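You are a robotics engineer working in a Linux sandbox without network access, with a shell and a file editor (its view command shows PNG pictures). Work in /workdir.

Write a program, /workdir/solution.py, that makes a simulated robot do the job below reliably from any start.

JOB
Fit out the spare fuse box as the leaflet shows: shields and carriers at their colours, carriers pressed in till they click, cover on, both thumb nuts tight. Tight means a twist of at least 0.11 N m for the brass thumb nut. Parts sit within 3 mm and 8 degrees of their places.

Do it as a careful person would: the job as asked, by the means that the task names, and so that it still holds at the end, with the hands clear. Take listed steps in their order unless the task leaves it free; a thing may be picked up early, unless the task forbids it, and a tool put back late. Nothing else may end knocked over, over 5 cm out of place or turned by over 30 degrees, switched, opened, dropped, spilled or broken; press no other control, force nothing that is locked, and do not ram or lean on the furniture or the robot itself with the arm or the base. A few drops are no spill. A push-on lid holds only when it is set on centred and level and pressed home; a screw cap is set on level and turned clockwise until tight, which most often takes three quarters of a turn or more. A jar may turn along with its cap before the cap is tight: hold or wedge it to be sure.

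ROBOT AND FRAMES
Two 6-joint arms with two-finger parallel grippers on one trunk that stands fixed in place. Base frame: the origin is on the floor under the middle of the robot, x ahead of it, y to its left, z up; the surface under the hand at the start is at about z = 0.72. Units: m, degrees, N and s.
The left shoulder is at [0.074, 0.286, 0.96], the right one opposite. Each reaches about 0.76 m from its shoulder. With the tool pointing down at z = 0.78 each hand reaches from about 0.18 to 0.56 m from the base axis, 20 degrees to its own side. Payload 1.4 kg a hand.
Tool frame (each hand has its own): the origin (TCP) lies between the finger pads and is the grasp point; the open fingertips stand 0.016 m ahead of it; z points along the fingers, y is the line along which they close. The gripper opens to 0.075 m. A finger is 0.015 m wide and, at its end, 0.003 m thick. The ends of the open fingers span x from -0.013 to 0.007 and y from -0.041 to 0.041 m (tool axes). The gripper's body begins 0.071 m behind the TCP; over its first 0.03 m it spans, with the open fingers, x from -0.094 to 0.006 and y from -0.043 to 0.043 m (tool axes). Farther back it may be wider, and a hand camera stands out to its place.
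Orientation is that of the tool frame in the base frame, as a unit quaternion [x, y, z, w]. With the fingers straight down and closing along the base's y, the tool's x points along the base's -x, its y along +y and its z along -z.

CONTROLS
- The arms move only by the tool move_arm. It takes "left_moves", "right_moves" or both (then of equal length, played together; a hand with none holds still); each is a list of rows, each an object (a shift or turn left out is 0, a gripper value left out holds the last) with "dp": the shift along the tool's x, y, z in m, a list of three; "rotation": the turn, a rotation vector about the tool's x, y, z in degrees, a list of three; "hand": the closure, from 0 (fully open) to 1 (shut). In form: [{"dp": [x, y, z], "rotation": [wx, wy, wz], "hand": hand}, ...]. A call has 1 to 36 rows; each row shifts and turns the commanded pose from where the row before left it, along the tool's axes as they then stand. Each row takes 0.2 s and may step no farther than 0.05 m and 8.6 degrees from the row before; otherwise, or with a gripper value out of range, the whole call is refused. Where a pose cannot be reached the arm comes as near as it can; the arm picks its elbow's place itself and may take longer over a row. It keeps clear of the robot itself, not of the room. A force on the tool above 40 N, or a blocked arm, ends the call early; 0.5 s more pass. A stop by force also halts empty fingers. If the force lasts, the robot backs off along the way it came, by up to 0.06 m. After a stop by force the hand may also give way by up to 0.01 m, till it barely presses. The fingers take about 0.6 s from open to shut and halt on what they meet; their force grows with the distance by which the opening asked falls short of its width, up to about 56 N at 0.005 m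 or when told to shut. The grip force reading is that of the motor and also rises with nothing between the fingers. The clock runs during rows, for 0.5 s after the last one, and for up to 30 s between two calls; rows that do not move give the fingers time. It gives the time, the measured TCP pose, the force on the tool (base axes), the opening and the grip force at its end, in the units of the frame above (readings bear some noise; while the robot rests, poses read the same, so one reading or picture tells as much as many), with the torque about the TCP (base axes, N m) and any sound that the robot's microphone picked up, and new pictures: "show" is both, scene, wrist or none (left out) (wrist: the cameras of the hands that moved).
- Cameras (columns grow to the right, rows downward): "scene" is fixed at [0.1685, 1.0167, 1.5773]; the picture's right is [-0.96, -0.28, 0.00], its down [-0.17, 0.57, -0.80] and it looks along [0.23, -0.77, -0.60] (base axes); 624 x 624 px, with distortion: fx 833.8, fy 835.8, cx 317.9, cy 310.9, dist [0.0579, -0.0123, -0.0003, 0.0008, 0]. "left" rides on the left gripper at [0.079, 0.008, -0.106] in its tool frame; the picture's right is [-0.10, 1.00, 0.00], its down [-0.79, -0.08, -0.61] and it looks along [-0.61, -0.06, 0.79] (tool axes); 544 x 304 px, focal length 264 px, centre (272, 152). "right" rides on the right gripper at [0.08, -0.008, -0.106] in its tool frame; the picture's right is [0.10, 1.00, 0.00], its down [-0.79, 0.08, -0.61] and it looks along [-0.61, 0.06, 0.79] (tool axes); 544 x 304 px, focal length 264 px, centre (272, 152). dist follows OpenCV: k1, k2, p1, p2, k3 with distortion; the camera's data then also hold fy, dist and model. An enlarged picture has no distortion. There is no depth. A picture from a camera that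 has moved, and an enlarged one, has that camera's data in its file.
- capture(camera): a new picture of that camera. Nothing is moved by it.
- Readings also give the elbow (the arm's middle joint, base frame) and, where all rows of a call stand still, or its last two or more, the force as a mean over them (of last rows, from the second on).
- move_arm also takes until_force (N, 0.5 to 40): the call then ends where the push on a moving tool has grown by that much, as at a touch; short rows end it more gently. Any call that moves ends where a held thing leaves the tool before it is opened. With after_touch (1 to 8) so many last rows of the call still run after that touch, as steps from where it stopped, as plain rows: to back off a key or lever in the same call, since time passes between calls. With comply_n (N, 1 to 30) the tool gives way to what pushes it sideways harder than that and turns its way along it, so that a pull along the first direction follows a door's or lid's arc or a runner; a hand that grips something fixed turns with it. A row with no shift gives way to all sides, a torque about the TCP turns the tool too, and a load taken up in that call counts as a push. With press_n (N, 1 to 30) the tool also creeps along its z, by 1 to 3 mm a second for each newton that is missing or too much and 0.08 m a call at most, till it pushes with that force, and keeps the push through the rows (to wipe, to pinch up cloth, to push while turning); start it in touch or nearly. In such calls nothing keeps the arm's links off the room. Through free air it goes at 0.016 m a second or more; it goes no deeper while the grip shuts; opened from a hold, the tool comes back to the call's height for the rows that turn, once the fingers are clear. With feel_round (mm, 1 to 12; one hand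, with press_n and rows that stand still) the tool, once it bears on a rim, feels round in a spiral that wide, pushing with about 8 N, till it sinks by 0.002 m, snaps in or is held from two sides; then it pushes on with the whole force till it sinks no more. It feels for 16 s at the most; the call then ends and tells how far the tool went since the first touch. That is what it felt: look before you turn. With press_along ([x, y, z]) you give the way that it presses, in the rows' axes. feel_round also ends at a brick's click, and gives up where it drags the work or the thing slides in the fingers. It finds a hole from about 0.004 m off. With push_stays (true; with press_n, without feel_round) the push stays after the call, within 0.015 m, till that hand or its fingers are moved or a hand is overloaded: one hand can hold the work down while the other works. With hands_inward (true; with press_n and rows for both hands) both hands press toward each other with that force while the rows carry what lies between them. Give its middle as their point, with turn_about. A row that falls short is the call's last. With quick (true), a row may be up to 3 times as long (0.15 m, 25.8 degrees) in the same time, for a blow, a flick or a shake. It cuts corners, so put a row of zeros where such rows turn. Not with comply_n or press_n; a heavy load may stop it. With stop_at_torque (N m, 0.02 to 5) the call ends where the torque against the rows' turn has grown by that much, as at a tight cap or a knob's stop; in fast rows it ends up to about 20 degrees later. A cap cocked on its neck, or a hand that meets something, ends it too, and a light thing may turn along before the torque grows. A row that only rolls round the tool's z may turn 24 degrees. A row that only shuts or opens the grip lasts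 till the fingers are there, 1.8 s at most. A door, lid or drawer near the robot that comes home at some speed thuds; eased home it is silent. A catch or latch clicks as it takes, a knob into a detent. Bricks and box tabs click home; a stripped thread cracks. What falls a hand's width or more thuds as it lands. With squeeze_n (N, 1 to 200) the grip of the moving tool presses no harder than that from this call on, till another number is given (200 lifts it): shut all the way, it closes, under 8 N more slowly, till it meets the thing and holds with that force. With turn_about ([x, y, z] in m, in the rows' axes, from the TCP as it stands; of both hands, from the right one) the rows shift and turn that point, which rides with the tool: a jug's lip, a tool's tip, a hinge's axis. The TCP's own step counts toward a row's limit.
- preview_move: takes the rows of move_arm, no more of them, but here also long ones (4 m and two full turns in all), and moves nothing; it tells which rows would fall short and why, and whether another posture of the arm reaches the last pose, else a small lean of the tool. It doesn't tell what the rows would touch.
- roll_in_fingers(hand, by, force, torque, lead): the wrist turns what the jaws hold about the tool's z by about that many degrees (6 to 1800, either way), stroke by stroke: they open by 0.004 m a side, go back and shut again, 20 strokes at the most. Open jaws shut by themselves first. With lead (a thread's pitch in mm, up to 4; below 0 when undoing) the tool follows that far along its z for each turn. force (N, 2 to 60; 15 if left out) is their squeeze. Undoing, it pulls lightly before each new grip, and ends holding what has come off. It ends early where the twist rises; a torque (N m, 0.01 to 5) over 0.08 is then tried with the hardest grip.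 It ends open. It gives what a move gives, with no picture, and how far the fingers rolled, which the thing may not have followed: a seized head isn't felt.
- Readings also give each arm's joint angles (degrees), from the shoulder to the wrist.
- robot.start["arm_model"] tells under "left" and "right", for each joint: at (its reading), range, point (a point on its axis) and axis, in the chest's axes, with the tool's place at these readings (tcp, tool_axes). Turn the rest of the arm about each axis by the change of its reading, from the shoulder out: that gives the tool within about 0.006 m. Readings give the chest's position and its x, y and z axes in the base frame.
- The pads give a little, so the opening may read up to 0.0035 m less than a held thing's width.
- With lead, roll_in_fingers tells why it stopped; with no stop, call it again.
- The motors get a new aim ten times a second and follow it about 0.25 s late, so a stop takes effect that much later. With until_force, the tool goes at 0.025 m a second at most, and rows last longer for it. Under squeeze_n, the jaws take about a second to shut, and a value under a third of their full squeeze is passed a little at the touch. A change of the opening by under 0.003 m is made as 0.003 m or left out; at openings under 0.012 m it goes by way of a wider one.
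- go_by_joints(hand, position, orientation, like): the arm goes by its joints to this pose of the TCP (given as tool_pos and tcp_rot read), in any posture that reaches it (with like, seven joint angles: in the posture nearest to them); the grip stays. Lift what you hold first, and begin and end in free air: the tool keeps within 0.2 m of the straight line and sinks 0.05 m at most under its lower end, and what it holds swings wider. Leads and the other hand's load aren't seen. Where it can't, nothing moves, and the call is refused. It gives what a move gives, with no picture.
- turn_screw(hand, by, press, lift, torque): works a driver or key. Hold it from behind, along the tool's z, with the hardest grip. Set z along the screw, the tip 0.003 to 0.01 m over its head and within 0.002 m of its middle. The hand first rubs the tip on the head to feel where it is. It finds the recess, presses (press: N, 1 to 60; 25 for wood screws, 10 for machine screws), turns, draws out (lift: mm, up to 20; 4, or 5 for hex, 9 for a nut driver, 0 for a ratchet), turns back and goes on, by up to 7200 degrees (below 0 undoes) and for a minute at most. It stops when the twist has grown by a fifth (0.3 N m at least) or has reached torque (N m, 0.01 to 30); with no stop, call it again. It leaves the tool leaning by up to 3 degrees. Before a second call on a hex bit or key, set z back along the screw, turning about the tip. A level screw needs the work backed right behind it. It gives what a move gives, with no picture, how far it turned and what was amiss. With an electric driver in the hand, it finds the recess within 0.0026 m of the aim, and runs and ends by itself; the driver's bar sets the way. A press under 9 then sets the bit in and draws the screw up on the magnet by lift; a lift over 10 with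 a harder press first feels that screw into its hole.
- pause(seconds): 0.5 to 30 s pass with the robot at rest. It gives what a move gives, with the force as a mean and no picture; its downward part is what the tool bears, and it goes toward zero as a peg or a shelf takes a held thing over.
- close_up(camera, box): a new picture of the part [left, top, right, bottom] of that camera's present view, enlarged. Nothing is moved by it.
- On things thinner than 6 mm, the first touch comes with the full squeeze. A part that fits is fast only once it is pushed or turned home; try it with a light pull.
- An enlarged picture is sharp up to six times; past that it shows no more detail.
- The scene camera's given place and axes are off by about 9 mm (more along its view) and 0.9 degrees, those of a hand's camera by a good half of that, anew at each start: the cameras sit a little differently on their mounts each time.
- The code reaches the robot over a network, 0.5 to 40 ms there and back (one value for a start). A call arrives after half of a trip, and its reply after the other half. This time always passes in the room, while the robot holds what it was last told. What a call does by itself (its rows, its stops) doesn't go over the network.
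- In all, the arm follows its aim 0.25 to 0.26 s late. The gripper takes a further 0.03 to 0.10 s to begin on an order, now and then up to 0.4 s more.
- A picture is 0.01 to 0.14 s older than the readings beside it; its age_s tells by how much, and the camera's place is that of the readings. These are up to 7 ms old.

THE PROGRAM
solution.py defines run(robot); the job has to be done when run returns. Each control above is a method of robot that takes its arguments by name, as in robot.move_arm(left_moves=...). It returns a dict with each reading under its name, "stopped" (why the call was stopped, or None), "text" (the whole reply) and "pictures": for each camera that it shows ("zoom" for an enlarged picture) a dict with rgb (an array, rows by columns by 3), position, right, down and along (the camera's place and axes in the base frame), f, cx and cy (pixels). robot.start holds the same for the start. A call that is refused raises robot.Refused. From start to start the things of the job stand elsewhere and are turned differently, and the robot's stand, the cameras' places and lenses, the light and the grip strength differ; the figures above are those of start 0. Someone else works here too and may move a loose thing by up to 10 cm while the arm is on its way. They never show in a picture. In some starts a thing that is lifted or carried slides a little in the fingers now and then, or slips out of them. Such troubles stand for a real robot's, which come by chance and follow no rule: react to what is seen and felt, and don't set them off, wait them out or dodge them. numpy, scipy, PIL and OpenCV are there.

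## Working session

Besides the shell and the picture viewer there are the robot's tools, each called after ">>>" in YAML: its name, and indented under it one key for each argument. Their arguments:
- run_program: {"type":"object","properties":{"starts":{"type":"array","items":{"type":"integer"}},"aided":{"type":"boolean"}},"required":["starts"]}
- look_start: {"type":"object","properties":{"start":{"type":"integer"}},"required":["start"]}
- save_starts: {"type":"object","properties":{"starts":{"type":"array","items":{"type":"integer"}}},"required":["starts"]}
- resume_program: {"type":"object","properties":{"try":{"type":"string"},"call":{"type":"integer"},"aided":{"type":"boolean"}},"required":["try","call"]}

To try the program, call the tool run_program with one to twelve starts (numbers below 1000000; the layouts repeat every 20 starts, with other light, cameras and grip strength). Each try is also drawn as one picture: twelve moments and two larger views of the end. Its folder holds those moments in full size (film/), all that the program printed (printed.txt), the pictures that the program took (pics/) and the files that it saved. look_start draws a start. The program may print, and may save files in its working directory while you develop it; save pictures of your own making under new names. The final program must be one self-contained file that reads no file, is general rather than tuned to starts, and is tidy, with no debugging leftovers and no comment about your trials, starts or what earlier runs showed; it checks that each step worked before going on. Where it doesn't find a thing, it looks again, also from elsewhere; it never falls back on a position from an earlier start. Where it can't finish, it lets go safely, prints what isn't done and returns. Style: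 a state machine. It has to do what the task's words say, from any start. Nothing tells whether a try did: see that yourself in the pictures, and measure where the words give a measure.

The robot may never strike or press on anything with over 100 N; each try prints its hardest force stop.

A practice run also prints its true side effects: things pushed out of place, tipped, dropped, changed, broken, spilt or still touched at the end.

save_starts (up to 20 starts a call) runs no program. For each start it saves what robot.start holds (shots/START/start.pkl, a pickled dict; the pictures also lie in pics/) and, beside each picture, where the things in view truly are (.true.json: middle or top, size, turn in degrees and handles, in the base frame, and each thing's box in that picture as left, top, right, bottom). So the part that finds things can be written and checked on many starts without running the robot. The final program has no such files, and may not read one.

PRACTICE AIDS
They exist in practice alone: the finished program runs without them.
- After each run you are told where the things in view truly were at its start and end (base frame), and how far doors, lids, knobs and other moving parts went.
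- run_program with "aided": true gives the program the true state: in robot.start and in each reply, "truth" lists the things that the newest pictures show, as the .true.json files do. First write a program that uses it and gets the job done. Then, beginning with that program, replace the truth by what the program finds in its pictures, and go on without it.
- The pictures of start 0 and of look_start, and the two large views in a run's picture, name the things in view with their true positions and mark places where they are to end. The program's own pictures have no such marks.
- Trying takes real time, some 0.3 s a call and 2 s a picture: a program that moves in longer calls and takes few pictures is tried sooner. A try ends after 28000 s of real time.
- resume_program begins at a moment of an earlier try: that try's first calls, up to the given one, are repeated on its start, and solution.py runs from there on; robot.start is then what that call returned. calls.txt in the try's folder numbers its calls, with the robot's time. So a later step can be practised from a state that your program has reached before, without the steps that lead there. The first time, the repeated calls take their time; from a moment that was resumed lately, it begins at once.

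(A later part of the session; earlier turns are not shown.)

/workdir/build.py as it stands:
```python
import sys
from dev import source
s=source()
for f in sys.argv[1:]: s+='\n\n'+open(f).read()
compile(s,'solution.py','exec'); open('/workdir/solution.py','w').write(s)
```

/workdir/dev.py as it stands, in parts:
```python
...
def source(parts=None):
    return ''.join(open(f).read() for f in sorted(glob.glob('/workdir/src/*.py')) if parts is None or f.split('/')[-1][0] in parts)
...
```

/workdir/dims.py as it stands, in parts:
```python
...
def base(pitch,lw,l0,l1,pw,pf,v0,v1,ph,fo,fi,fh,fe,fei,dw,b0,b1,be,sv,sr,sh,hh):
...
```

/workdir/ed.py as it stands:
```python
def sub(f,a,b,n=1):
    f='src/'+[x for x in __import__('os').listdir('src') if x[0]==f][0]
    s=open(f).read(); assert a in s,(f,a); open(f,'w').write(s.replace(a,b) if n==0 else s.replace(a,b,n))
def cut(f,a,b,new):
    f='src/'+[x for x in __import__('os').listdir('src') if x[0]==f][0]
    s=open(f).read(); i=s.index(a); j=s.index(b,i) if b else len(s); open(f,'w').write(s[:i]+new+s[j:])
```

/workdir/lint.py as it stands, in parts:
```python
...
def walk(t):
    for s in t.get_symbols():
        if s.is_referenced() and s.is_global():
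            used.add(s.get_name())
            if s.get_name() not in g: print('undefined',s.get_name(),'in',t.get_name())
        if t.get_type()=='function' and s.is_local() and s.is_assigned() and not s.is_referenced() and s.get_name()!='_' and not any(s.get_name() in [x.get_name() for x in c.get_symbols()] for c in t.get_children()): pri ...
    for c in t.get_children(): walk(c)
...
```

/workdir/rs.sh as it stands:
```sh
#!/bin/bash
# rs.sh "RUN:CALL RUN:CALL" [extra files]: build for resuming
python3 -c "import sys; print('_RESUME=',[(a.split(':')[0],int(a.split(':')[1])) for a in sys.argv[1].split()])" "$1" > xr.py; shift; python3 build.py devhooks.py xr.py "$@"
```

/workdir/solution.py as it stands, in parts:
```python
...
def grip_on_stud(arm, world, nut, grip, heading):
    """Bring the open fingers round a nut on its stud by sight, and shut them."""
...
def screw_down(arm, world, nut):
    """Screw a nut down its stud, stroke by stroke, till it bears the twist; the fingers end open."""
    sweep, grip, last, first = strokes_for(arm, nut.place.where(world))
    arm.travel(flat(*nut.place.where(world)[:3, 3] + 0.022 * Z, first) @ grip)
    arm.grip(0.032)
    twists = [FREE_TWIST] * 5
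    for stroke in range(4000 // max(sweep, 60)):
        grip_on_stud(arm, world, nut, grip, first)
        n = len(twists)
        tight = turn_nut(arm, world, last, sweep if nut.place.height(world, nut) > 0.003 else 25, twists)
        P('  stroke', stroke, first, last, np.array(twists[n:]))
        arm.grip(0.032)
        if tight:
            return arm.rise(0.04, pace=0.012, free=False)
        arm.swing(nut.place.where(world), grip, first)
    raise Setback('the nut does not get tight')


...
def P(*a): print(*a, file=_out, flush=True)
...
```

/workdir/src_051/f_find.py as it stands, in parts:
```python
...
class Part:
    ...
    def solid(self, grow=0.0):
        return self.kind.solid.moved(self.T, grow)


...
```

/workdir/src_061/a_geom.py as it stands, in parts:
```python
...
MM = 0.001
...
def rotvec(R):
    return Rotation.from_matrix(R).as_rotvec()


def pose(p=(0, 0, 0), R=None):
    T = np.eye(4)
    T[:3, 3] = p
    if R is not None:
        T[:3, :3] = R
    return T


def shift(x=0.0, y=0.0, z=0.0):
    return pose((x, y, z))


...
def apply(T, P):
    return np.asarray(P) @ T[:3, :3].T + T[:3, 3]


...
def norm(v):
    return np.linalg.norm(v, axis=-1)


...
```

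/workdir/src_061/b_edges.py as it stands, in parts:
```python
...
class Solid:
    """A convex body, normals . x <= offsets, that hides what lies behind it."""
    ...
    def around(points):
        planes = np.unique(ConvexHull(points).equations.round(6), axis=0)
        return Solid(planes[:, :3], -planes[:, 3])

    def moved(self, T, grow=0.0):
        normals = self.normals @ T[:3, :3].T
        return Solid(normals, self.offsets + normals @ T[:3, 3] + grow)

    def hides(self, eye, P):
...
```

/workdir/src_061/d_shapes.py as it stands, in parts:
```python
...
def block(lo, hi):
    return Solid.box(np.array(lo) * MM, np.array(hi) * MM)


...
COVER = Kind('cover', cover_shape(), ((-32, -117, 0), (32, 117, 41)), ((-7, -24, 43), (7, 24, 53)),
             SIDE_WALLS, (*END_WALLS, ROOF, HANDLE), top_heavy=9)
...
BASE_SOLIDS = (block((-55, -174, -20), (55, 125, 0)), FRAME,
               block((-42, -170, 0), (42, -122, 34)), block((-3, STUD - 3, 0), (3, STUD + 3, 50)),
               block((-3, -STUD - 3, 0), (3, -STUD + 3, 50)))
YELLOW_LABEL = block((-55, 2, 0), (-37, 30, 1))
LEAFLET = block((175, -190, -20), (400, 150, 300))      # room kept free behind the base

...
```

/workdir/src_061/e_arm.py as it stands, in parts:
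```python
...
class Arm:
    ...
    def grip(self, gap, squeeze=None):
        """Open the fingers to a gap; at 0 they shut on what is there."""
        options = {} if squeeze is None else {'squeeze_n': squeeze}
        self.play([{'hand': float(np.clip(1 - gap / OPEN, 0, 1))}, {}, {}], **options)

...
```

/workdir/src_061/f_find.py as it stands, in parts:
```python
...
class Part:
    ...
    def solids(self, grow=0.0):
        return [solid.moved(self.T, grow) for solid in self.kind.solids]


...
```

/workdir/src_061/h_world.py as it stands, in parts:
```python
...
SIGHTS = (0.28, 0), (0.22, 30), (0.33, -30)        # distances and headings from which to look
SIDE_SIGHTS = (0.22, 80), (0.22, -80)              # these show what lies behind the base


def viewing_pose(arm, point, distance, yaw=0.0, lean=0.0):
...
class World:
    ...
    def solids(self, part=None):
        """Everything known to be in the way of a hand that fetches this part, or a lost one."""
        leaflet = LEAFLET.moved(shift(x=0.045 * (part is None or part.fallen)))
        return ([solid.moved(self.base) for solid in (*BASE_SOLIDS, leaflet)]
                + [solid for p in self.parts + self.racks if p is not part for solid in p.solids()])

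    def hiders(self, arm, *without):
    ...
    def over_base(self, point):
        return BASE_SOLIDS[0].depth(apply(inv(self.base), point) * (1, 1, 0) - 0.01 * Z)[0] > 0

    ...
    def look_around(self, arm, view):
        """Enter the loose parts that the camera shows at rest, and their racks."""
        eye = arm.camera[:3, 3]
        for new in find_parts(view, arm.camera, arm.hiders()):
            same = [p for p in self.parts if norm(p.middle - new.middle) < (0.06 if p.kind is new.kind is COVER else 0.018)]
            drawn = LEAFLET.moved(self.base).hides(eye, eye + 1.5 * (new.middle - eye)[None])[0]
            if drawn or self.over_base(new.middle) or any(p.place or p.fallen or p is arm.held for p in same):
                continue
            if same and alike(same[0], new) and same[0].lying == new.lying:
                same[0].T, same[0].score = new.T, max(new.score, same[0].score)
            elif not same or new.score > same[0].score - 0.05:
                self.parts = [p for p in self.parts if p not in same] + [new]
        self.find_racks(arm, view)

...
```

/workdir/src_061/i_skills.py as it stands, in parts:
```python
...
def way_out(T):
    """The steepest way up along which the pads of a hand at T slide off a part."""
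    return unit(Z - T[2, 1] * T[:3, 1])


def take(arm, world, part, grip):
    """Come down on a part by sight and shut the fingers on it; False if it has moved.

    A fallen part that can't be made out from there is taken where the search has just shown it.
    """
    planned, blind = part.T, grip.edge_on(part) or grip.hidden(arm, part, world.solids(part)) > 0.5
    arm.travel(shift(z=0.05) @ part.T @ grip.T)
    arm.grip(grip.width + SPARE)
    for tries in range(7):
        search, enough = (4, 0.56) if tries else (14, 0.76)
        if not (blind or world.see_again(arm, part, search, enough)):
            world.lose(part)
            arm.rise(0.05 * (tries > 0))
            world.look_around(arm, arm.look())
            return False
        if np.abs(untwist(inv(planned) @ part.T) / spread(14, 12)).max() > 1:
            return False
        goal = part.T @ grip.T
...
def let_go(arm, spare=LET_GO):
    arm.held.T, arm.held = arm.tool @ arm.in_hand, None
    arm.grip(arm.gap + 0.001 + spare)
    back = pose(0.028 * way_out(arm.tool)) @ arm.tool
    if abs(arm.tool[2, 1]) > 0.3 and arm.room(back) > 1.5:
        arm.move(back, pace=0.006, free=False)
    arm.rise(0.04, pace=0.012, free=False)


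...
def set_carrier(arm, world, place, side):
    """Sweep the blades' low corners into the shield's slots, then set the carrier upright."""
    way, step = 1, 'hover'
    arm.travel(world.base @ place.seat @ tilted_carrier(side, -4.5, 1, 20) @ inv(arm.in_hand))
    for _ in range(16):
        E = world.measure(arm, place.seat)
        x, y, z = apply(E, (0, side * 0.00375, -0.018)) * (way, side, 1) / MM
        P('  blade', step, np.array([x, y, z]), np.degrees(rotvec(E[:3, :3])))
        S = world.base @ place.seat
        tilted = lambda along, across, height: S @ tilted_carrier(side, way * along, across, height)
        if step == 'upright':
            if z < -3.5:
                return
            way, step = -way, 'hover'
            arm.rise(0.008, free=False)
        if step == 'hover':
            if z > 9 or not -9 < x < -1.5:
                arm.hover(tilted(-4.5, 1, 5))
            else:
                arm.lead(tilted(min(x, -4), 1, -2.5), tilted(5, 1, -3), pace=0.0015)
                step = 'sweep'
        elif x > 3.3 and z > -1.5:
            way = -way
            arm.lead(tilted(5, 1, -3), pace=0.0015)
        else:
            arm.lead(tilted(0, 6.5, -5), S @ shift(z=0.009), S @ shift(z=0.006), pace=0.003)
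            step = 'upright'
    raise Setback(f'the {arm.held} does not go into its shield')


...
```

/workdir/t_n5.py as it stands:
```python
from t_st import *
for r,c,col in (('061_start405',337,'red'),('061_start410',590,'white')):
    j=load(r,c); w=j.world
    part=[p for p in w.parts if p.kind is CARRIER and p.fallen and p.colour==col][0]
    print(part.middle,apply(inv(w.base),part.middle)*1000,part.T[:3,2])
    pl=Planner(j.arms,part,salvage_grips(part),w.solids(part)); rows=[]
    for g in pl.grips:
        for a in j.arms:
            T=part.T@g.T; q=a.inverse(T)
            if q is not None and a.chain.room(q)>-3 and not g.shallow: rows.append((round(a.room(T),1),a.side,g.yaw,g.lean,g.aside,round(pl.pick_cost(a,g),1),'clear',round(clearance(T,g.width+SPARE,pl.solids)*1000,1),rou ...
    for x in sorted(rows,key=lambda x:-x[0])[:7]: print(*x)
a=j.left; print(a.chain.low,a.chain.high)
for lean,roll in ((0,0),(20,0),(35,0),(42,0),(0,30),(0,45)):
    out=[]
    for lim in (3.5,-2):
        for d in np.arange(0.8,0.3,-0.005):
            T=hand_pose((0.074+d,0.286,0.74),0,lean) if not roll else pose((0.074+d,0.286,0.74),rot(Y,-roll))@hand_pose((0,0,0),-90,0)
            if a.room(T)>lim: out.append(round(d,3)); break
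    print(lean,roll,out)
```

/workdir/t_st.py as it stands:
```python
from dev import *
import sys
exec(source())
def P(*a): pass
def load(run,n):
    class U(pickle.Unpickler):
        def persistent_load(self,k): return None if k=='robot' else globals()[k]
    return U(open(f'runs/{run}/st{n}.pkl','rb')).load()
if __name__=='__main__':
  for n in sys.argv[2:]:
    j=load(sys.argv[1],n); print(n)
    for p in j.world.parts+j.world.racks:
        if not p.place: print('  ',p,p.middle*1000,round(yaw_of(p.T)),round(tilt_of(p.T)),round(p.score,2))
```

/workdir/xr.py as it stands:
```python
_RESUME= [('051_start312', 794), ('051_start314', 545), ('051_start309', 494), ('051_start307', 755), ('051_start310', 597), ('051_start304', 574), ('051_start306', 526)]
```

```bash
cd /workdir && cat > e1.py <<'EOF'
from ed import *
sub('d',"LEAFLET = block((175, -190, -20), (400, 150, 300))      # room kept free behind the base",
"""LEAFLET = Solid.around([(x * MM, y * MM, z * MM) for y in (-240, 240)       # room kept free behind the base
                        for x, z in ((180, -20), (270, 300), (420, 300), (420, -20))])""")
sub('h','''        leaflet = LEAFLET.moved(shift(x=0.045 * (part is None or part.fallen)))
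        return ([solid.moved(self.base) for solid in (*BASE_SOLIDS, leaflet)]
                + [solid for p in self.parts + self.racks if p is not part for solid in p.solids()])
''','''        return ([self.leaflet(0.035 * (part is None or part.fallen))]
                + [solid.moved(self.base) for solid in BASE_SOLIDS]
                + [solid for p in self.parts + self.racks if p is not part for solid in p.solids()])

    def leaflet(self, leeway=0.0):
        return LEAFLET.moved(pose(self.base[:3, 3] + leeway * X))
''')
sub('h','''            drawn = LEAFLET.moved(self.base).hides(eye, eye + 1.5 * (new.middle - eye)[None])[0]
            if drawn or self.over_base(new.middle) or any(p.place or p.fallen or p is arm.held for p in same):
                continue
''','''            drawn = self.leaflet().hides(eye, eye + 1.5 * (new.middle - eye)[None])[0]
            if drawn or norm(new.middle - eye) > FARTHEST or self.over_base(new.middle):
                continue
            if any(p.place or p.fallen or p is arm.held for p in same):
                continue
''')
sub('h','''# these show what lies behind the base
''','''# these show what lies behind the base
FARTHEST = 0.42                                    # beyond this a part can't be told from other things
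''')
sub('i',"search, enough = (4, 0.56) if tries else (14, 0.76)","search, enough = (4, 0.56) if tries else (14, 0.63 if part.fallen else 0.76)")
sub('i','''    arm.held.T, arm.held = arm.tool @ arm.in_hand, None
    arm.grip(arm.gap + 0.001 + spare)
    back = pose(0.028 * way_out(arm.tool)) @ arm.tool
''','''    far = 0.05 if arm.held.kind is COVER else 0.028
    arm.held.T, arm.held = arm.tool @ arm.in_hand, None
    arm.grip(arm.gap + 0.001 + spare)
    back = pose(far * way_out(arm.tool)) @ arm.tool
''')
EOF
python3 e1.py; export OMP_NUM_THREADS=1; python3 t_n5.py | head -16; grep -n "cover" runs/061_start402/log.txt | head -80; cat runs/061_start402/printed.txt | head -60
```

```text
[0.65 0.08 0.73] [208.72 -24.91 -13.58] [ 0.98 -0.2   0.  ]
21.4 left 90 42 -0.006 3.8 clear 3.0 3.0 [23. 65. 67.  4. 97.  7.]
19.9 left 90 42 0 13.0 clear -1.1 0.0 [23. 67. 64.  6. 97.  7.]
18.3 left 90 42 0.006 inf clear -5.9 3.0 [23. 68. 61.  8. 97.  7.]
13.7 left 90 35 -0.006 4.0 clear 3.0 3.0 [23. 71. 51. 21. 96.  8.]
11.6 left 90 35 0 17.8 clear -2.0 0.1 [23. 73. 47. 23. 96.  8.]
9.2 left 90 35 0.006 inf clear -6.8 3.1 [23. 75. 42. 26. 96.  8.]
[0.68 0.01 0.73] [189.58  -6.58  -8.04] [ 0.4  -0.92 -0.03]
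[-148.  -88.    2.  -88.    2. -118.] [173. 118. 175.  88. 178. 118.]
0 0 [np.float64(0.425), np.float64(0.435)]
20 0 [np.float64(0.51), np.float64(0.515)]
35 0 [np.float64(0.575), np.float64(0.58)]
42 0 [np.float64(0.6), np.float64(0.605)]
0 30 [np.float64(0.59), np.float64(0.595)]
0 45 [np.float64(0.64), np.float64(0.645)]
1:drop kinds ['nut', 'cover']
127:# recover 210.1
454:== cream cover -> cream cover left 1.3 180 20 0
457:   see cream cover 0.79 [-1.31 -2.    1.15 -0.16 -0.23  0.52]
459:   see cream cover 0.78 [ 0.04  2.05 -0.74 -0.07  0.07 -0.06]
461:   see cream cover 0.80 [-0.23  0.2   0.05  0.14  0.2  -0.29]
466:!! DROP cream cover [0.51 0.18 0.87]
468:# recover 711.9
472:   hunt cream cover 0.43 0.73 201 [461.08 231.37 755.41] [ 0.03 -0.03 -1.  ]
476:   hunt cream cover 0.47 0.73 228 [461.96 231.11 755.06] [-0.02  0.03 -1.  ]
480:   hunt cream cover 0.41 0.76 176 [464.59 224.78 754.41] [ 0.01 -0.03 -1.  ]
481:   see cream cover 0.77 [-0.07 -4.   -1.69 -1.77 -0.69 -0.25]
484:== cream cover -> table left 13.1 270 -10 10
486:   see cream cover 0.73 [-0.55 -3.58 -0.87 -0.94 -0.25  0.54]
488:   see cream cover 0.69 [ 1.55 -0.83  0.41 -0.17 -0.28 -0.41]
490:   see cream cover 0.65 [-0.96 -0.    0.64  0.34 -0.19  0.22]
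499:   hunt cream cover 0.47 0.76 242 [472.34 320.75 754.95] [-0.    0.01 -1.  ]
500:   see cream cover 0.76 [ 0.02 -0.   -0.02 -0.02 -0.03 -0.  ]
503:== cream cover -> table left 13.5 90 -10 10
505:   see cream cover 0.67 [ 0.47  0.4  -2.66 -0.83 -0.76  0.6 ]
509:   hunt cream cover 0.46 0.78 224 [475.36 319.38 753.97] [ 0.    0.02 -1.  ]
510:   see cream cover 0.78 [ 0.01  0.05 -0.01  0.02 -0.01  0.01]
513:== cream cover -> table left 14.9 90 -10 10
515:   see cream cover 0.68 [ 1.17  2.91 -3.94 -0.38 -0.89  0.79]
519:   hunt cream cover 0.43 0.79 219 [474.72 320.28 754.38] [-0.   -0.01 -1.  ]
520:   see cream cover 0.79 [-0.07 -1.48 -0.51 -0.43  0.    0.06]
523:== cream cover -> table left 13.6 270 -10 10
525:   see cream cover 0.67 [-1.08 -0.82 -3.59  1.19  0.8   0.79]
529:   hunt cream cover 0.46 0.79 225 [475.61 319.35 753.68] [ 0.    0.02 -1.  ]
530:   see cream cover 0.78 [ 0.01  0.02 -0.04 -0.02  0.02 -0.01]
533:== cream cover -> table left 18.0 90 -10 10
535:   see cream cover 0.67 [ 0.97  2.84 -4.38 -0.37 -0.9   0.79]
539:   hunt cream cover 0.47 0.78 225 [475.95 319.06 753.62] [ 0.    0.02 -1.  ]
540:   see cream cover 0.78 [ 0.03  0.39 -0.16  0.11 -0.01  0.02]
543:== cream cover -> table left 23.0 90 -10 10
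545:   see cream cover 0.67 [ 1.44  3.04 -3.43 -0.19 -1.07  0.77]
549:   hunt cream cover 0.44 0.79 220 [473.91 320.81 754.44] [ 0.    0.01 -1.  ]
550:   see cream cover 0.78 [ 0.03  0.77 -0.29  0.21  0.01  0.03]
553:== cream cover -> table left 29.5 90 -10 10
555:   see cream cover 0.67 [ 1.64  0.31 -2.78 -1.11 -1.05  0.66]
559:   hunt cream cover 0.46 0.78 225 [475.66 319.38 753.82] [ 0.    0.02 -1.  ]
560:   see cream cover 0.78 [ 0.05  2.03 -0.52  0.63  0.05  0.11]
563:== cream cover -> table left 38.7 90 -10 10
565:   see cream cover 0.68 [ 1.2   2.04 -3.87 -0.82 -0.87  0.7 ]
569:   hunt cream cover 0.46 0.77 225 [475.94 319.37 753.82] [ 0.    0.02 -1.  ]
570:   see cream cover 0.77 [ 0.   -0.03 -0.01 -0.   -0.03  0.  ]
573:== cream cover -> table left 50.0 90 -10 10
575:   see cream cover 0.67 [ 1.33  3.73 -4.16 -0.41 -0.79  0.86]
579:   hunt cream cover 0.45 0.79 223 [474.   320.46 754.15] [ 0.    0.01 -1.  ]
580:   see cream cover 0.78 [ 0.04  0.79 -0.25  0.26 -0.01  0.05]
583:== cream cover -> table left 62.6 90 -10 10
585:   see cream cover 0.67 [ 1.17  0.45 -3.1  -1.04 -1.12  0.62]
589:   hunt cream cover 0.46 0.79 225 [475.74 319.61 753.91] [ 0.    0.02 -1.  ]
590:   see cream cover 0.79 [-0.    0.01  0.02  0.02 -0.03  0.  ]
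593:== cream cover -> table left 78.0 90 -10 10
595:   see cream cover 0.67 [ 1.3   3.33 -4.39 -0.34 -0.86  0.91]
599:   hunt cream cover 0.45 0.78 221 [474.51 320.08 754.3 ] [ 0.    0.01 -1.  ]
600:   see cream cover 0.79 [ 0.06  1.51 -0.43  0.47 -0.    0.08]
603:== cream cover -> table left 94.6 90 -10 10
605:   see cream cover 0.68 [ 0.84  1.8  -3.67 -1.13 -0.95  0.7 ]
609:   hunt cream cover 0.46 0.78 227 [475.81 319.42 753.72] [ 0.    0.02 -1.  ]
610:   see cream cover 0.78 [ 0.01 -0.17  0.01 -0.07 -0.01  0.  ]
613:== cream cover -> table left 114.0 90 -10 10
615:   see cream cover 0.67 [ 1.28  3.86 -4.37 -0.2  -0.82  0.77]
619:   hunt cream cover 0.43 0.78 220 [474.61 320.31 754.38] [ 0.    0.01 -1.  ]
620:   see cream cover 0.78 [ 0.04  1.23 -0.36  0.38  0.03  0.05]
623:== cream cover -> table left 134.6 90 -10 10
625:   see cream cover 0.67 [ 1.49  0.39 -2.95 -1.11 -1.    0.66]
629:   hunt cream cover 0.46 0.78 225 [475.66 319.27 753.98] [ 0.    0.02 -1.  ]
630:   see cream cover 0.79 [ 0.05  1.86 -0.49  0.57  0.06  0.08]
633:== cream cover -> table left 157.7 90 -10 10
635:   see cream cover 0.68 [ 0.8   1.37 -3.45 -0.95 -0.9   0.81]
639:   hunt cream cover 0.45 0.79 223 [474.45 320.24 754.19] [ 0.    0.01 -1.  ]
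640:   see cream cover 0.78 [ 0.01  0.86 -0.2   0.28  0.02  0.04]
643:== cream cover -> table left 182.7 90 -10 10
645:   see cream cover 0.68 [ 1.23  1.61 -3.3  -0.75 -0.98  0.69]
649:   hunt cream cover 0.47 0.78 224 [475.22 319.51 753.83] [ 0.    0.02 -1.  ]
650:   see cream cover 0.78 [ 0.07  2.16 -0.66  0.61  0.04  0.1 ]
653:== cream cover -> table left 209.7 90 -10 10
655:   see cream cover 0.67 [ 1.06  1.34 -3.44 -0.88 -0.96  0.75]
check: the blue shield in way 3 does not sit well
fit: test drop
the cream cover has slipped out of the fingers
not done: the cream cover
not done: the brass nut
not done: the brass nut
```

```bash
cd /workdir && sed -n 452,506p runs/061_start402/log.txt; cat x_drop.py; ./rs.sh "061_start402:490"; tail -3 solution.py
```

```text
# choose 684.8
@ call 465
== cream cover -> cream cover left 1.3 180 20 0
# pick 684.8
   base 0.66 3 472 [-0.39 -1.11 -0.5  -0.1  -0.02 -0.03]
   see cream cover 0.79 [-1.31 -2.    1.15 -0.16 -0.23  0.52]
   off [ 0.15  2.88 52.35]
   see cream cover 0.78 [ 0.04  2.05 -0.74 -0.07  0.07 -0.06]
   off [ 0.65  2.52 17.57]
   see cream cover 0.80 [-0.23  0.2   0.05  0.14  0.2  -0.29]
   off [-0.45 -0.36 -0.4 ]
   gap 0.0493 0.048 40.8
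   held 0.81 [-0.03 -0.13 -0.03 -0.01  0.07  0.16] 0
# fit 709.6
!! DROP cream cover [0.51 0.18 0.87]
!! test drop
# recover 711.9
# choose 719.0
@ call 483
# search 719.0
   hunt cream cover 0.43 0.73 201 [461.08 231.37 755.41] [ 0.03 -0.03 -1.  ]
# choose 721.8
@ call 485
# search 721.8
   hunt cream cover 0.47 0.73 228 [461.96 231.11 755.06] [-0.02  0.03 -1.  ]
# choose 729.0
@ call 487
# search 729.0
   hunt cream cover 0.41 0.76 176 [464.59 224.78 754.41] [ 0.01 -0.03 -1.  ]
   see cream cover 0.77 [-0.07 -4.   -1.69 -1.77 -0.69 -0.25]
# choose 736.8
@ call 490
== cream cover -> table left 13.1 270 -10 10
# pick 736.8
   see cream cover 0.73 [-0.55 -3.58 -0.87 -0.94 -0.25  0.54]
   off [ 1.84  0.63 49.05]
   see cream cover 0.69 [ 1.55 -0.83  0.41 -0.17 -0.28 -0.41]
   off [ 2.34  0.39 24.07]
   see cream cover 0.65 [-0.96 -0.    0.64  0.34 -0.19  0.22]
   off [ 1.03  0.58 -0.17]
   gap 0.0024 0.0020000000000000434 58.1
   held 0.66 [-0.31 -0.    0.65 -0.23 -0.53  0.19] 0
# fit 755.6
# check 773.4
# choose 779.8
@ call 508
# search 779.8
   hunt cream cover 0.47 0.76 242 [472.34 320.75 754.95] [-0.    0.01 -1.  ]
   see cream cover 0.76 [ 0.02 -0.   -0.02 -0.02 -0.03 -0.  ]
# choose 782.3
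@ call 511
== cream cover -> table left 13.5 90 -10 10
# pick 782.3
   see cream cover 0.67 [ 0.47  0.4  -2.66 -0.83 -0.76  0.6 ]
# choose 793.9

_D = dict(armed=False, n={})
def _prep(job):
    seed = int(job.left.wide.rgb.astype(np.int64).sum())
    _D['rng'] = np.random.default_rng(seed)
    _D['kinds'] = [{SHIELD: (0.4, 1), NUT: (0.4, 1)}, {CARRIER: (0.25, 1), NUT: (0.4, 1)}, {NUT: (0.6, 1), COVER: (0.6, 1)}][seed % 3]
    P('drop kinds', [k.name for k in _D['kinds']])
_travel = Arm.travel
def _travel2(self, goal):
    if self.held and self.held.kind in _D['kinds'] and norm((goal - self.tool)[:2, 3]) > 0.05:
        p, most = _D['kinds'][self.held.kind]; key = str(self.held)
        if _D['n'].get(key, 0) < most * (2 if key in ('brass nut', 'white shield', 'white carrier') else 1) and _D['rng'].random() < p:
            _D['n'][key] = _D['n'].get(key, 0) + 1; _D['armed'] = True
    _travel(self, goal)
Arm.travel = _travel2
_play = Arm.play
def _play2(self, rows, **o):
    if _D['armed']:
        _D['armed'] = False
        k = int(_D['rng'].integers(3, max(len(rows) - 4, 4)))
        rows = [dict(r) for r in rows[:k + 2]]; rows[k]['hand'] = float(np.clip(1 - (self.gap + 0.008) / OPEN, 0, 1))
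        _play(self, rows, **o); self.lose_step()
        P('!! DROP', self.held, self.tool[:3, 3])
        raise Setback('test drop')
    _play(self, rows, **o)
Arm.play = _play2


_RESUME= [('061_start402', 490)]
```

>>> resume_program:
  try: "061_start402"
  call: 490

```text
start 402: the program ran to its end; ended at 1406 s after 405 calls; force stops 0; side effects: none; picture: runs/062_start402/film.png
truly, at the start (base frame, m): six-way fuse base middle [0.456, 0.014, 0.755], turned -85.0 degrees; green fuse shield middle [0.481, 0.337, 0.73], turned 57.0 degrees; red fuse shield middle [0.385, 0.405, 0.73], turned -94.0 degrees; yellow fuse shield middle [0.462, 0.26, 0.73], turned -94.0 degrees; blue fuse shield middle [0.376, 0.266, 0.73], turned -94.0 degrees; white fuse shield middle [0.471, 0.4, 0.73], turned -94.0 degrees; white fuse shield middle [0.381, 0.335, 0.73], turned -94.0 degrees; fuse cover middle [0.56, 0.324, 0.75], turned -94.0 degrees; green fuse carrier middle [0.396, -0.355, 0.745], turned -90.0 degrees; red fuse carrier middle [0.482, -0.215, 0.745], turned -90.0 degrees; yellow fuse carrier middle [0.396, -0.215, 0.745], turned -90.0 degrees; blue fuse carrier middle [0.482, -0.285, 0.745], turned -90.0 degrees; white fuse carrier middle [0.396, -0.285, 0.745], turned -90.0 degrees; white fuse carrier middle [0.482, -0.355, 0.745], turned -90.0 degrees; brass thumb nut middle [0.55, -0.248, 0.73], turned 46.0 degrees; brass thumb nut middle [0.568, -0.302, 0.73], turned -123.0 degrees
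truly, at the end (base frame, m): six-way fuse base middle [0.457, 0.014, 0.755], turned -86.0 degrees; fuse cover middle [0.456, 0.038, 0.766], turned -86.0 degrees; brass thumb nut middle [0.447, 0.145, 0.787], turned 55.0 degrees; brass thumb nut middle [0.463, -0.067, 0.787], turned -129.0 degrees; fuse carrier tray middle [0.488, -0.285, 0.731], turned -90.0 degrees; fuse shield tray middle [0.472, 0.329, 0.728], turned -94.0 degrees
```

```bash
cd /workdir && grep -v "^@\|^   off\|^   base\|stroke\|^# choose" runs/062_start402/log.txt | head -90; cat runs/062_start402/printed.txt
```

```text
resume ('061_start402', 490)
== cream cover -> table left 13.1 270 -10 10
# pick 736.8
   see cream cover 0.73 [-0.74 -3.8  -0.68 -0.87 -0.25  0.57]
   see cream cover 0.69 [ 1.12 -0.75  0.35 -0.13 -0.27 -0.34]
   see cream cover 0.63 [-0.14 -0.    0.53  0.24 -0.36  0.21]
   gap 0.0024 0.0020000000000000434 58.0
   held 0.66 [-0.28 -0.01  0.84 -0.29 -0.57  0.06] 0
# fit 754.8
# check 774.0
# search 780.2
   hunt cream cover 0.54 0.83 234 [428.4  301.   753.87] [-1.    0.01  0.  ]
   see cream cover 0.83 [-0.09  0.1  -0.02  0.01 -0.01 -0.02]
== cream cover -> table left 7.2 270 10 30
# pick 783.0
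   see cream cover 0.86 [-0.5  -2.68 -0.54  0.31 -0.2  -0.22]
   see cream cover 0.86 [ 1.13 -0.89 -0.53 -0.11  0.25  0.22]
   see cream cover 0.86 [ 0.02  0.46 -0.17 -0.02  0.02 -0.11]
   see cream cover 0.86 [-0.37  0.3   0.91 -0.13 -0.07  0.05]
   see cream cover 0.85 [ 0.68 -0.62 -0.97  0.12 -0.1   0.03]
   gap 0.0405 0.04100000000000004 40.3
   held 0.86 [-0.35 -0.22 -0.27  0.02  0.56  0.22] 0
# fit 809.5
# check 827.5
# search 831.6
   hunt cream cover 0.38 0.84 144 [442.51 326.93 750.6 ] [0.02 0.06 1.  ]
== cream cover -> cream cover left 1.3 0 10 0
# pick 834.0
   see cream cover 0.80 [ 0.44 -1.46 -2.04  0.22 -0.61 -0.04]
   see cream cover 0.79 [-2.32 -1.01 -0.47 -0.06 -0.05 -0.31]
   see cream cover 0.78 [-0.81  0.14  0.21  0.14  0.09  0.06]
   gap 0.0493 0.048 40.0
   held 0.76 [ 0.04  0.2   0.01 -0.03 -0.06 -0.07] 0
# fit 858.2
   held 0.80 [-0.15  0.08  0.04 -0.03  0.35 -0.01] 0
  holes [ 0.  0. 40.] [ 0.  0. 40.] [ 1.46  1.48 37.56] [ 0.66  1.48 38.15]
  holes [ 0.  0. 24.] [ 0.  0. 30.] [ 0.66  1.33 22.58] [-0.06  1.23 29.08]
   held 0.80 [-0.07  0.14 -0.   -0.09  0.08 -0.06] 0
  holes [ 0.  0. 17.] [ 0.   0.  22.5] [-0.84  0.85 15.75] [-0.45  0.76 22.2 ]
  holes [0. 0. 3.] [ 0.   0.  15.5] [-1.54  0.57  3.5 ] [-1.62  0.21 15.82]
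  holes [0 0 1] [ 0.  0. 17.] [-0.44 -0.05  1.98] [-1.02 -0.61 17.34]
  holes [0 0 1] [0. 0. 3.] [2.01 0.85 2.28] [1.36 0.84 4.17]
  holes [ 0  0 -5] [ 0  0 -5] [-0.23 -0.79  0.67] [ 0.38 -0.79  0.91]
# check 884.7
  sits cream cover 0.82 0.82 [ 0.78 -0.45  0.    0.18 -0.17  0.06] [ 0.85 -0.56  0.09  0.44 -0.36  0.24]
== brass nut -> brass nut right 3.4 0 35 0
# pick 887.5
   see brass nut 0.74 [-2.08  1.08  1.33 -0.13 -0.31  0.02]
   see brass nut 0.76 [ 0.46 -1.26 -0.86 -1.28  1.53 -0.17]
   see brass nut 0.76 [-0.4   0.68 -0.03  0.05  0.26 -0.1 ]
   gap 0.0187 0.02 40.3
   held 0.79 [ 0.66  0.3  -0.03  0.48  0.24 -0.02] 0
# fit 912.1
   held 0.78 [ 0.4   0.29 -0.16  0.33  0.03  0.03] 0
# check 926.6
   see brass nut 0.73 [ 1.24 -1.    0.84  1.36 -0.31 -0.1 ]
   see brass nut 0.74 [ 0.16  0.18 -0.13  0.56  0.15 -0.13]
== brass nut -> brass nut left 0.6 0 10 0
# pick 926.6
   see brass nut 0.71 [-2.6  -0.61 -1.89 -0.77  0.61 -0.09]
   see brass nut 0.68 [-0.21  1.16 -0.26 -0.83  0.38 -0.04]
   see brass nut 0.72 [-0.81 -0.08  0.07 -0.46  0.48 -0.02]
   gap 0.018 0.02 40.8
   held 0.77 [ 3.69 -0.13 -3.44  0.31  0.89  0.  ] 0
# fit 947.8
   held 0.77 [ 0.15  0.09 -0.18  0.3   0.05  0.  ] 0
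   held 0.73 [ 0.62 -0.04 -0.28  0.05 -3.8  -0.01] 0
  nut [0. 0.] [0. 0.] [3.26 1.32 6.32] [ 0.11  1.55 10.41] False 8.0
  pull 9.846485532444937
   held 0.77 [-0.11  0.07  0.07  0.88  0.17 -0.  ] 0
  nut [-0.92 -0.71] [0. 0.] [ 1.66 -2.33  6.66] [-0.16 -2.19  9.03] False 7.161117095538685
  pull 9.25439184012733
   held 0.79 [-0.64  0.11  0.08 -0.13  0.78  0.  ] 0
  nut [-0.85  0.39] [-0.  0.] [0.54 0.34 4.05] [0.03 0.38 4.72] True 6.660795877579204
# tighten 973.6
   see brass nut 0.69 [-1.37  0.85  1.42 -0.16 -1.4  -0.2 ]
   see brass nut 0.77 [ 0.17 -0.44 -0.23 -0.22 -0.85  0.02]
   see brass nut 0.77 [ 0.04 -0.51  0.01 -0.28 -0.11  0.08]
   see brass nut 0.76 [ 0.36  0.45 -0.94 -0.02 -0.15 -0.02]
   see brass nut 0.75 [-0.32 -0.05 -0.57 -0.07  0.24  0.01]
   see brass nut 0.76 [ 0.01  0.03 -0.48 -0.02  0.07 -0.06]
   see brass nut 0.75 [-0.13  0.21 -0.83 -0.13  0.04  0.01]
   see brass nut 0.77 [-0.05 -0.11 -0.41 -0.19 -0.12 -0.04]
   see brass nut 0.74 [-0.26  0.02 -0.79  0.39  0.   -0.03]
   see brass nut 0.74 [-0.37  0.23 -0.73  0.1   0.25  0.16]
   see brass nut 0.73 [ 0.08  0.14 -0.63  0.01 -0.15 -0.08]
# check 1154.6
   see brass nut 0.78 [-1.18  1.62  0.38  0.37  0.72 -0.16]
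== brass nut -> brass nut right 2.6 0 10 0
# pick 1154.6
```

View /workdir/runs/062_start402/film.png

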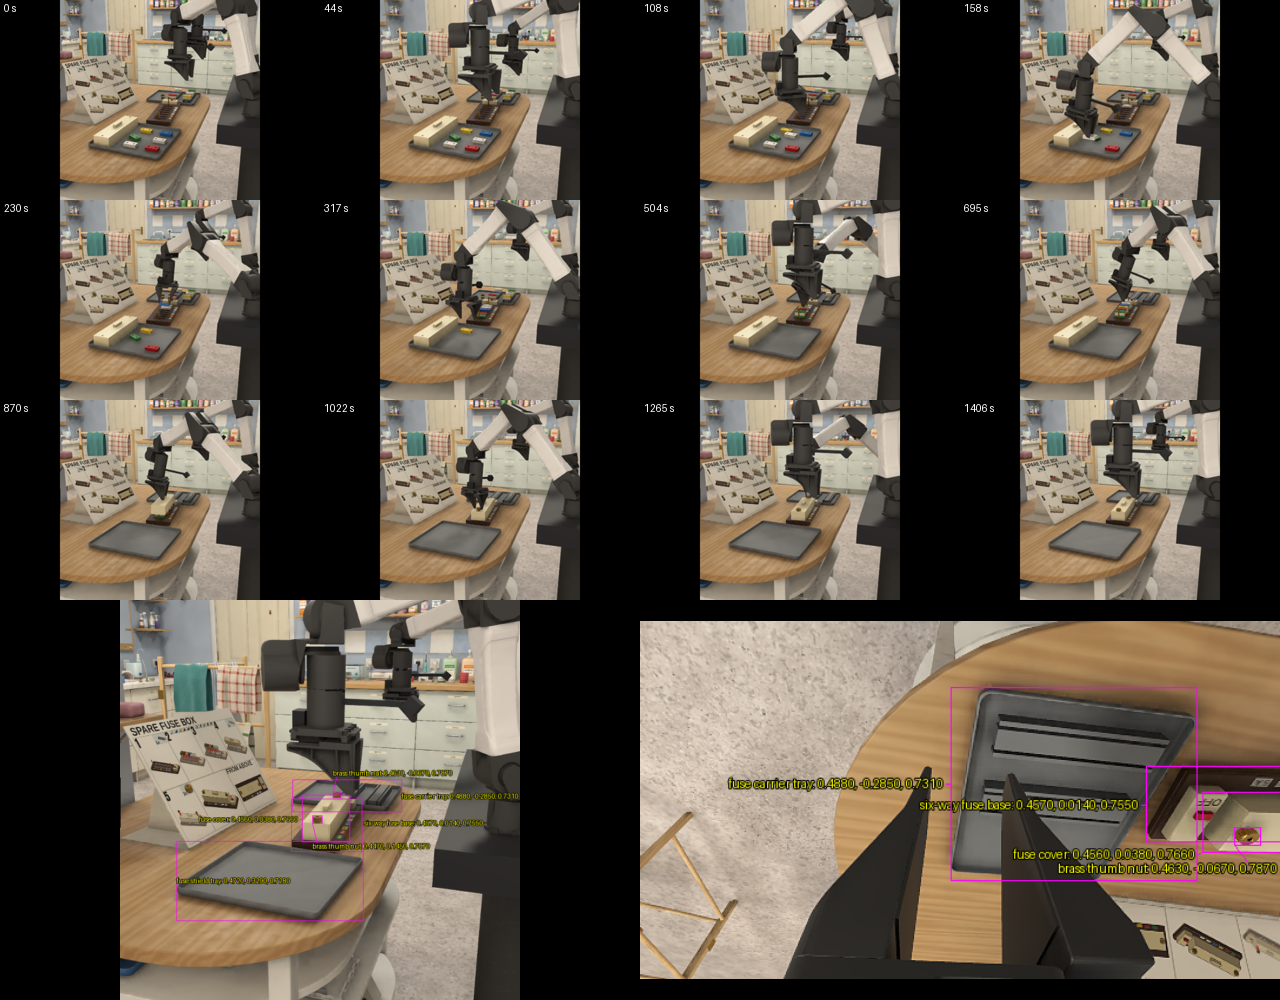

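```bash
cd /workdir && cat > e2.py <<'EOF'
from ed import *
sub('i','''    for stroke in range(4000 // max(sweep, 60)):
        grip_on_stud(arm, world, nut, grip, first)
        n = len(twists)
''','''    for _ in range(4000 // max(sweep, 60)):
        grip_on_stud(arm, world, nut, grip, first)
''')
sub('i',"P('  stroke', stroke, first, last, np.array(twists[n:]))","P('  stroke', first, last, np.array(twists[-8:]))")
EOF
python3 e2.py
cat > final.py <<'EOF'
import ast, sys
from dev import source
s=source(); lines=s.split('\n'); kill=set()
for n in ast.walk(ast.parse(s)):
    if isinstance(n,ast.Expr) and isinstance(n.value,ast.Call) and getattr(n.value.func,'id','')=='P':
        kill|=set(range(n.lineno-1,n.end_lineno))
s='\n'.join(l for k,l in enumerate(lines) if k not in kill)
compile(s,'solution.py','exec'); open('/workdir/solution.py','w').write(s); print(len(kill),'debug lines removed;',s.count('\n'),'lines')
EOF
python3 final.py; python3 lint.py; grep -n "\bP(" solution.py; head -20 solution.py; awk 'length>120' solution.py | wc -l; sed -n 60,130p src/b_edges.py; cat src/c_view.py
```

```text
24 debug lines removed; 2411 lines
unused local width in __init__
unused local side in finger_sections
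unused local z in hand_points
unused local far in hand_points
unused local thick in hand_points
unused local shape in find_fingers
unused local view in find_fingers
unused local ray in find_fingers
unused local overlap in patch_guesses
unused local slides in patch_guesses
unused local rays in __init__
unused local paints in merits
unused local eye in hidden
unused local P in hidden
unused local back in hiders
unused local behind in lose
unused local height in entries
unused local y in set_carrier
unused local E in lead
unused local onward in by_way_of
unused local others in vacant
unused local base in table_stops
unused local spots in table_stops
unused local drop in table_stops
unused globals {'run'}
unused methods []
unused attrs set()
import functools
import itertools

import cv2
import numpy as np
from scipy.spatial import ConvexHull
from scipy.spatial.transform import Rotation

MM = 0.001
X, Y, Z = np.eye(3)


# ---------------------------------------------------------------- poses (4 x 4)

def rot(axis, degrees):
    return cv2.Rodrigues(np.asarray(axis, float) * np.radians(degrees))[0]


def rotvec(R):
    return Rotation.from_matrix(R).as_rotvec()
4

    def patch(self, x0, x1, y0, y1, z, face=Z, **kw):
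        """A rectangle drawn on a level face."""
        for x, out in ((x0, -X), (x1, X)):
            self.line((x, y0, z), (x, y1, z), out, face, **kw)
        for y, out in ((y0, -Y), (y1, Y)):
            self.line((x0, y, z), (x1, y, z), out, face, **kw)

    def ring(self, x, y, z, r, n, face=Z, wall=False, **kw):
        for a in (np.arange(n) + 0.5) * 2 * np.pi / n:
            out, along = np.array([np.cos(a), np.sin(a), 0]), np.array([-np.sin(a), np.cos(a), 0])
            p = np.array([x, y, z]) + r * out
            self.line(p - along / 9, p + along / 9, out + face * wall, face,
                      out if wall else face, **kw)

    def box(self, lo, hi, radius=0, outline=True, solid=True, without=(), **kw):
        """A box with rounded edges; `without` names faces whose edges are left out."""
        lo, hi = np.array(lo, float), np.array(hi, float)
        ends = {-1: lo + radius, 1: hi - radius}
        for k in range(3):
            i, j = (k + 1) % 3, (k + 2) % 3
            for si in (-1, 1):
                for sj in (-1, 1):
                    if (i, si) in without or (j, sj) in without:
                        continue
                    a, b = ends[-1].copy(), ends[1].copy()
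                    a[i] = b[i] = ends[si][i]
                    a[j] = b[j] = ends[sj][j]
                    f, g = si * np.eye(3)[i], sj * np.eye(3)[j]
                    self.line(a, b, f + g, f, g, radius, outline, **kw)
        if solid:
            inset = 0.3 + 0.35 * radius
            self.solids.append(Solid.box((lo + inset) * MM, (hi - inset) * MM))

    def rod(self, x, y, z0, z1, r, **kw):
        self.box((x - r, y - r, z0 - r), (x + r, y + r, z1 + r), r, solid=False,
                 without=((2, -1), (2, 1)), **kw)

    def done(self):
        a = np.array(self.rows)
        self.P, self.along, self.out, self.face, self.other = (a[:, k:k + 3] for k in range(0, 15, 3))
        self.radius, self.outline, self.sign = a[:, 15], a[:, 16] > 0, a[:, 17]
        self.tags = np.array(self.tags)
        return self

    def seen_from(self, eye, hiders=()):
        """The samples that show from this place, and where on their roundings they lie."""
        ray = unit(eye - self.P)
        a, b = dots(ray, self.face), dots(ray, self.other)
        shows = np.maximum(a, b) > 0.03
        shows &= ~self.outline | (np.minimum(a, b) <= 0.03)
        k = np.flatnonzero(shows)
        side = unit(np.cross(self.along[k], ray[k]))
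        side *= np.where(dots(side, self.out[k]) < 0, -1, 1)[:, None]
        P = self.P[k] + side * self.radius[k, None]
        free = np.ones(len(k), bool)
        for solid in (*self.solids, *hiders):
            free &= ~solid.hides(eye, P)
        return k[free], P[free], side[free]


# ---------------------------------------------------------------- pictures

class View:
    """A hand camera's picture. Things in it are placed in the camera's frame."""

    def __init__(self, picture):
        self.rgb = np.ascontiguousarray(picture['rgb'])
        self.f, self.cx, self.cy = picture['f'], picture['cx'] - 0.5, picture['cy'] - 0.5
        self.height, self.width = self.rgb.shape[:2]
        self.blurs = {}

    def blurred(self, sigma):
        if sigma not in self.blurs:
            self.blurs[sigma] = cv2.GaussianBlur(self.rgb.astype(np.float32), (0, 0), sigma)
        return self.blurs[sigma]

    def project(self, C):
        return C[..., :2] / np.maximum(C[..., 2:], 1e-3) * self.f + (self.cx, self.cy)

    def rays(self, uv):
        uv = np.asarray(uv, float)
        return np.concatenate([(uv - (self.cx, self.cy)) / self.f, np.ones(uv.shape[:-1] + (1,))], -1)

    def inside(self, uv, margin=2):
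        return ((uv >= margin) & (uv <= (self.width - 1 - margin, self.height - 1 - margin))).all(-1)

    def colours(self, uv, sigma=0.6):
        m = uv.reshape(-1, uv.shape[-2], 2).astype(np.float32)
        got = cv2.remap(self.blurred(sigma), m[..., 0], m[..., 1], cv2.INTER_LINEAR,
                        borderMode=cv2.BORDER_REPLICATE)
        return got.reshape(uv.shape[:-1] + (3,))


class Trace:
    """A shape's edges as one picture would show them with the shape at pose T."""

    def __init__(self, view, shape, T, hiders=(), tags=None):
        back = inv(T)
        k, P, side = shape.seen_from(back[:3, 3], [s.moved(back) for s in hiders])
        C = apply(T, P)
        uv = view.project(C)
        along = view.project(apply(T, P + 1e-4 * shape.along[k])) - uv
        keep = view.inside(uv) & (C[:, 2] > 0.02)
        keep &= np.linalg.norm(along, axis=1) * C[:, 2] / view.f > 2e-5
        if tags is not None:
            keep &= np.isin(shape.tags[k], tags)
        self.view, self.k, self.uv, self.along = view, k[keep], uv[keep], unit(along[keep])
        P, C, side = P[keep], C[keep], side[keep]
        normal = self.along[:, ::-1] * (1, -1)
        outward = view.project(apply(T, P + 1e-4 * side)) - self.uv
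        self.normal = normal * np.where(dots(normal, outward) < 0, -1, 1)[:, None]
        self.sign, self.tags = shape.sign[self.k], shape.tags[self.k]
        self.scale = view.f / C[:, 2]
        pull = np.c_[self.normal, -dots(self.normal, C[:, :2]) / C[:, 2]] * self.scale[:, None]
        pull = pull @ T[:3, :3]
        self.J = np.c_[pull, np.cross(P, pull)]

    def strength(self, step):
        """How much a colour step across the samples looks like their edge."""
        size = np.linalg.norm(step, axis=-1)
        sign = self.sign.reshape((-1,) + (1,) * (size.ndim - 1))
        return np.where(sign * step.sum(-1) < 0, 0.15 * size, size)

    def find_edges(self, reach):
        """Edge candidates within `reach` pixels of each sample: offsets and their merit."""
        d = np.arange(-reach - 1.5, reach + 1.51, 0.5)
        line = self.uv[:, None] + d[None, :, None] * self.normal[:, None]
        colour = sum(self.view.colours(line + t * self.along[:, None]) for t in (-1.5, 0, 1.5)) / 3
        s = self.strength(colour[:, 4:] - colour[:, :-4])
        a, b, c = s[:, :-2], s[:, 1:-1], s[:, 2:]
        peak = (b > a) & (b >= c) & self.view.inside(line[:, 3:-3], 1)
        merit = np.where(peak, b * b / (b * b + 14 ** 2) * np.sqrt(b / (s.max(1, keepdims=True) + 1e-6)), 0)
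        at = d[3:-3] + 0.25 * (a - c) / np.minimum(a - 2 * b + c, -1e-6)
        best = np.argsort(-merit, axis=1)[:, :4]
        self.offset = np.take_along_axis(np.where(peak, at, 0), best, 1)
        self.merit = np.take_along_axis(merit, best, 1)

    def match(self, step, sigma):
        """Each sample's likely edge offset after a pose step, and the trust in it."""
        miss = self.offset - (self.J @ step)[:, None]
        w = self.merit * np.exp(-0.5 * (miss / sigma) ** 2)
        total = w.sum(1)
        return (w * self.offset).sum(1) / (total + 1e-9), total / (total + 0.15)

    def best_shift(self, reach):
        """The shift of the whole trace, in pixels, under which it lies best on edges."""
        pitch = max(1.5, reach / 12)
        g = np.arange(-reach, reach + 0.1, pitch)
        grid = np.stack(np.meshgrid(g, g), -1).reshape(-1, 2)
        at = self.uv[:, None] + grid
        across = self.normal[:, None] * pitch
        blur = round(0.6 * pitch, 1)
        s = self.strength(self.view.colours(at + across, blur) - self.view.colours(at - across, blur))
        score = (s / (s + 40)).mean(0) * (1 - 0.08 * (grid ** 2).sum(1) / reach ** 2)
        return grid[score.argmax()]


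class Fit:
    """A shape's pose in the camera's frame, fitted to the edges in one or more pictures.

    `prior` holds the standard deviations of the guess along the shape's own axes; `reach` is
    how far the edges are looked for, and `search` how far the shape may lie aside, in mm.
    """

    def __init__(self, views, shape, guess, prior, hiders=(), reach=2.0, search=0.0, start=None,
                 tags=None):
        T = guess if start is None else start
        self.T, self.score, self.count, self.cov = T, 0.0, 0, np.diag(prior ** 2)
        self.traces = []
        trace = Trace(views[0], shape, T, hiders, tags)
        if search and len(trace.k) > 5:
            scale = np.median(trace.scale)
            aside = trace.best_shift(search * MM * scale) / scale
            T = pose(np.r_[aside, 0]) @ T
        for width in (reach, reach / 2, reach / 4, 0):
            traces = [Trace(v, shape, T, hiders, tags) for v in views]
            traces = [t for t in traces if len(t.k)]
            if sum(len(t.k) for t in traces) < 6:
                return
            pixels = [max(width * MM * np.median(t.scale), 2.0) for t in traces]
            for t, px in zip(traces, pixels):
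                t.find_edges(np.ceil(px + 1))
            step, off = np.zeros(6), untwist(inv(guess) @ T)
            for share in (0.5, 0.4, 0.3, 0.25):
                H, g = np.diag(prior ** -2.0), -off / prior ** 2
                for t, px in zip(traces, pixels):
                    sigma = max(px * share, 0.6)
                    offset, trust = t.match(step, sigma)
                    w = trust / (sigma ** 2 + 0.5)
                    H, g = H + (t.J.T * w) @ t.J, g + t.J.T @ (w * offset)
                step = np.linalg.solve(H, g)
            T = T @ twist(step)
        for t in traces:
            t.hit = t.match(step, 0.8)[1]
        hits = np.concatenate([t.hit for t in traces])
        self.T, self.cov, self.traces = pose(T[:3, 3], square(T[:3, :3])), np.linalg.inv(H), traces
        self.score, self.count = hits.mean(), len(hits)

    def share(self, *tags):
        """How well the edges with these tags were found, and how many of them show."""
        hits = np.concatenate([np.zeros(0)] + [t.hit[np.isin(t.tags, tags)] for t in self.traces])
        return (hits.mean() if len(hits) else 0.0), len(hits)
```

```bash
cd /workdir && awk 'length>120 {print FILENAME": "$0}' src/*.py | grep -v "P('"; cat > e3.py <<'EOF'
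from ed import *
sub('a','import functools\n','''"""Fits out the fuse box: six shields, six carriers, the cover and two thumb nuts.

Everything is found and measured with the hand cameras, by fitting edge models of the kit to the
pictures. The arms first learn their own errors by looking at the base. `Job` is the state machine:

    prepare -> choose -> pick -> fit -> (tighten) -> check -> choose ... -> finish -> report

`search` looks for a missing part; `recover` and `replan` follow a step that has gone wrong.
"""

import functools
''')
sub('i','''        x, y, z = apply(E, (0, side * 0.00375, -0.018)) * (way, side, 1) / MM
        P('  blade', step, np.array([x, y, z]), np.degrees(rotvec(E[:3, :3])))''','''        x, _, z = apply(E, (0, side * 0.00375, -0.018)) * (way, side, 1) / MM
        P('  blade', step, np.array([x, _, z]), np.degrees(rotvec(E[:3, :3])))''')
EOF
python3 e3.py
```

```text
src/f_find.py:         heights = TABLE + rng.uniform(0, 0.07 if kind is NUT else 0.035, count) + np.abs(up @ R) @ kind.size / 2 + spots @ up
src/f_find.py:         fits = [Fit([self.view], self.kind.shape, inv(self.camera) @ T, spread(5, 8), self.hiders, 2.5) for T in guesses]
src/h_world.py:             same = [p for p in self.parts if norm(p.middle - new.middle) < (0.06 if p.kind is new.kind is COVER else 0.018)]
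src/j_job.py:         self.origins = [part.place] if part.place else self.rack_stops(part) or [Rest(part.kind, part.T)] * (not part.fallen)
```

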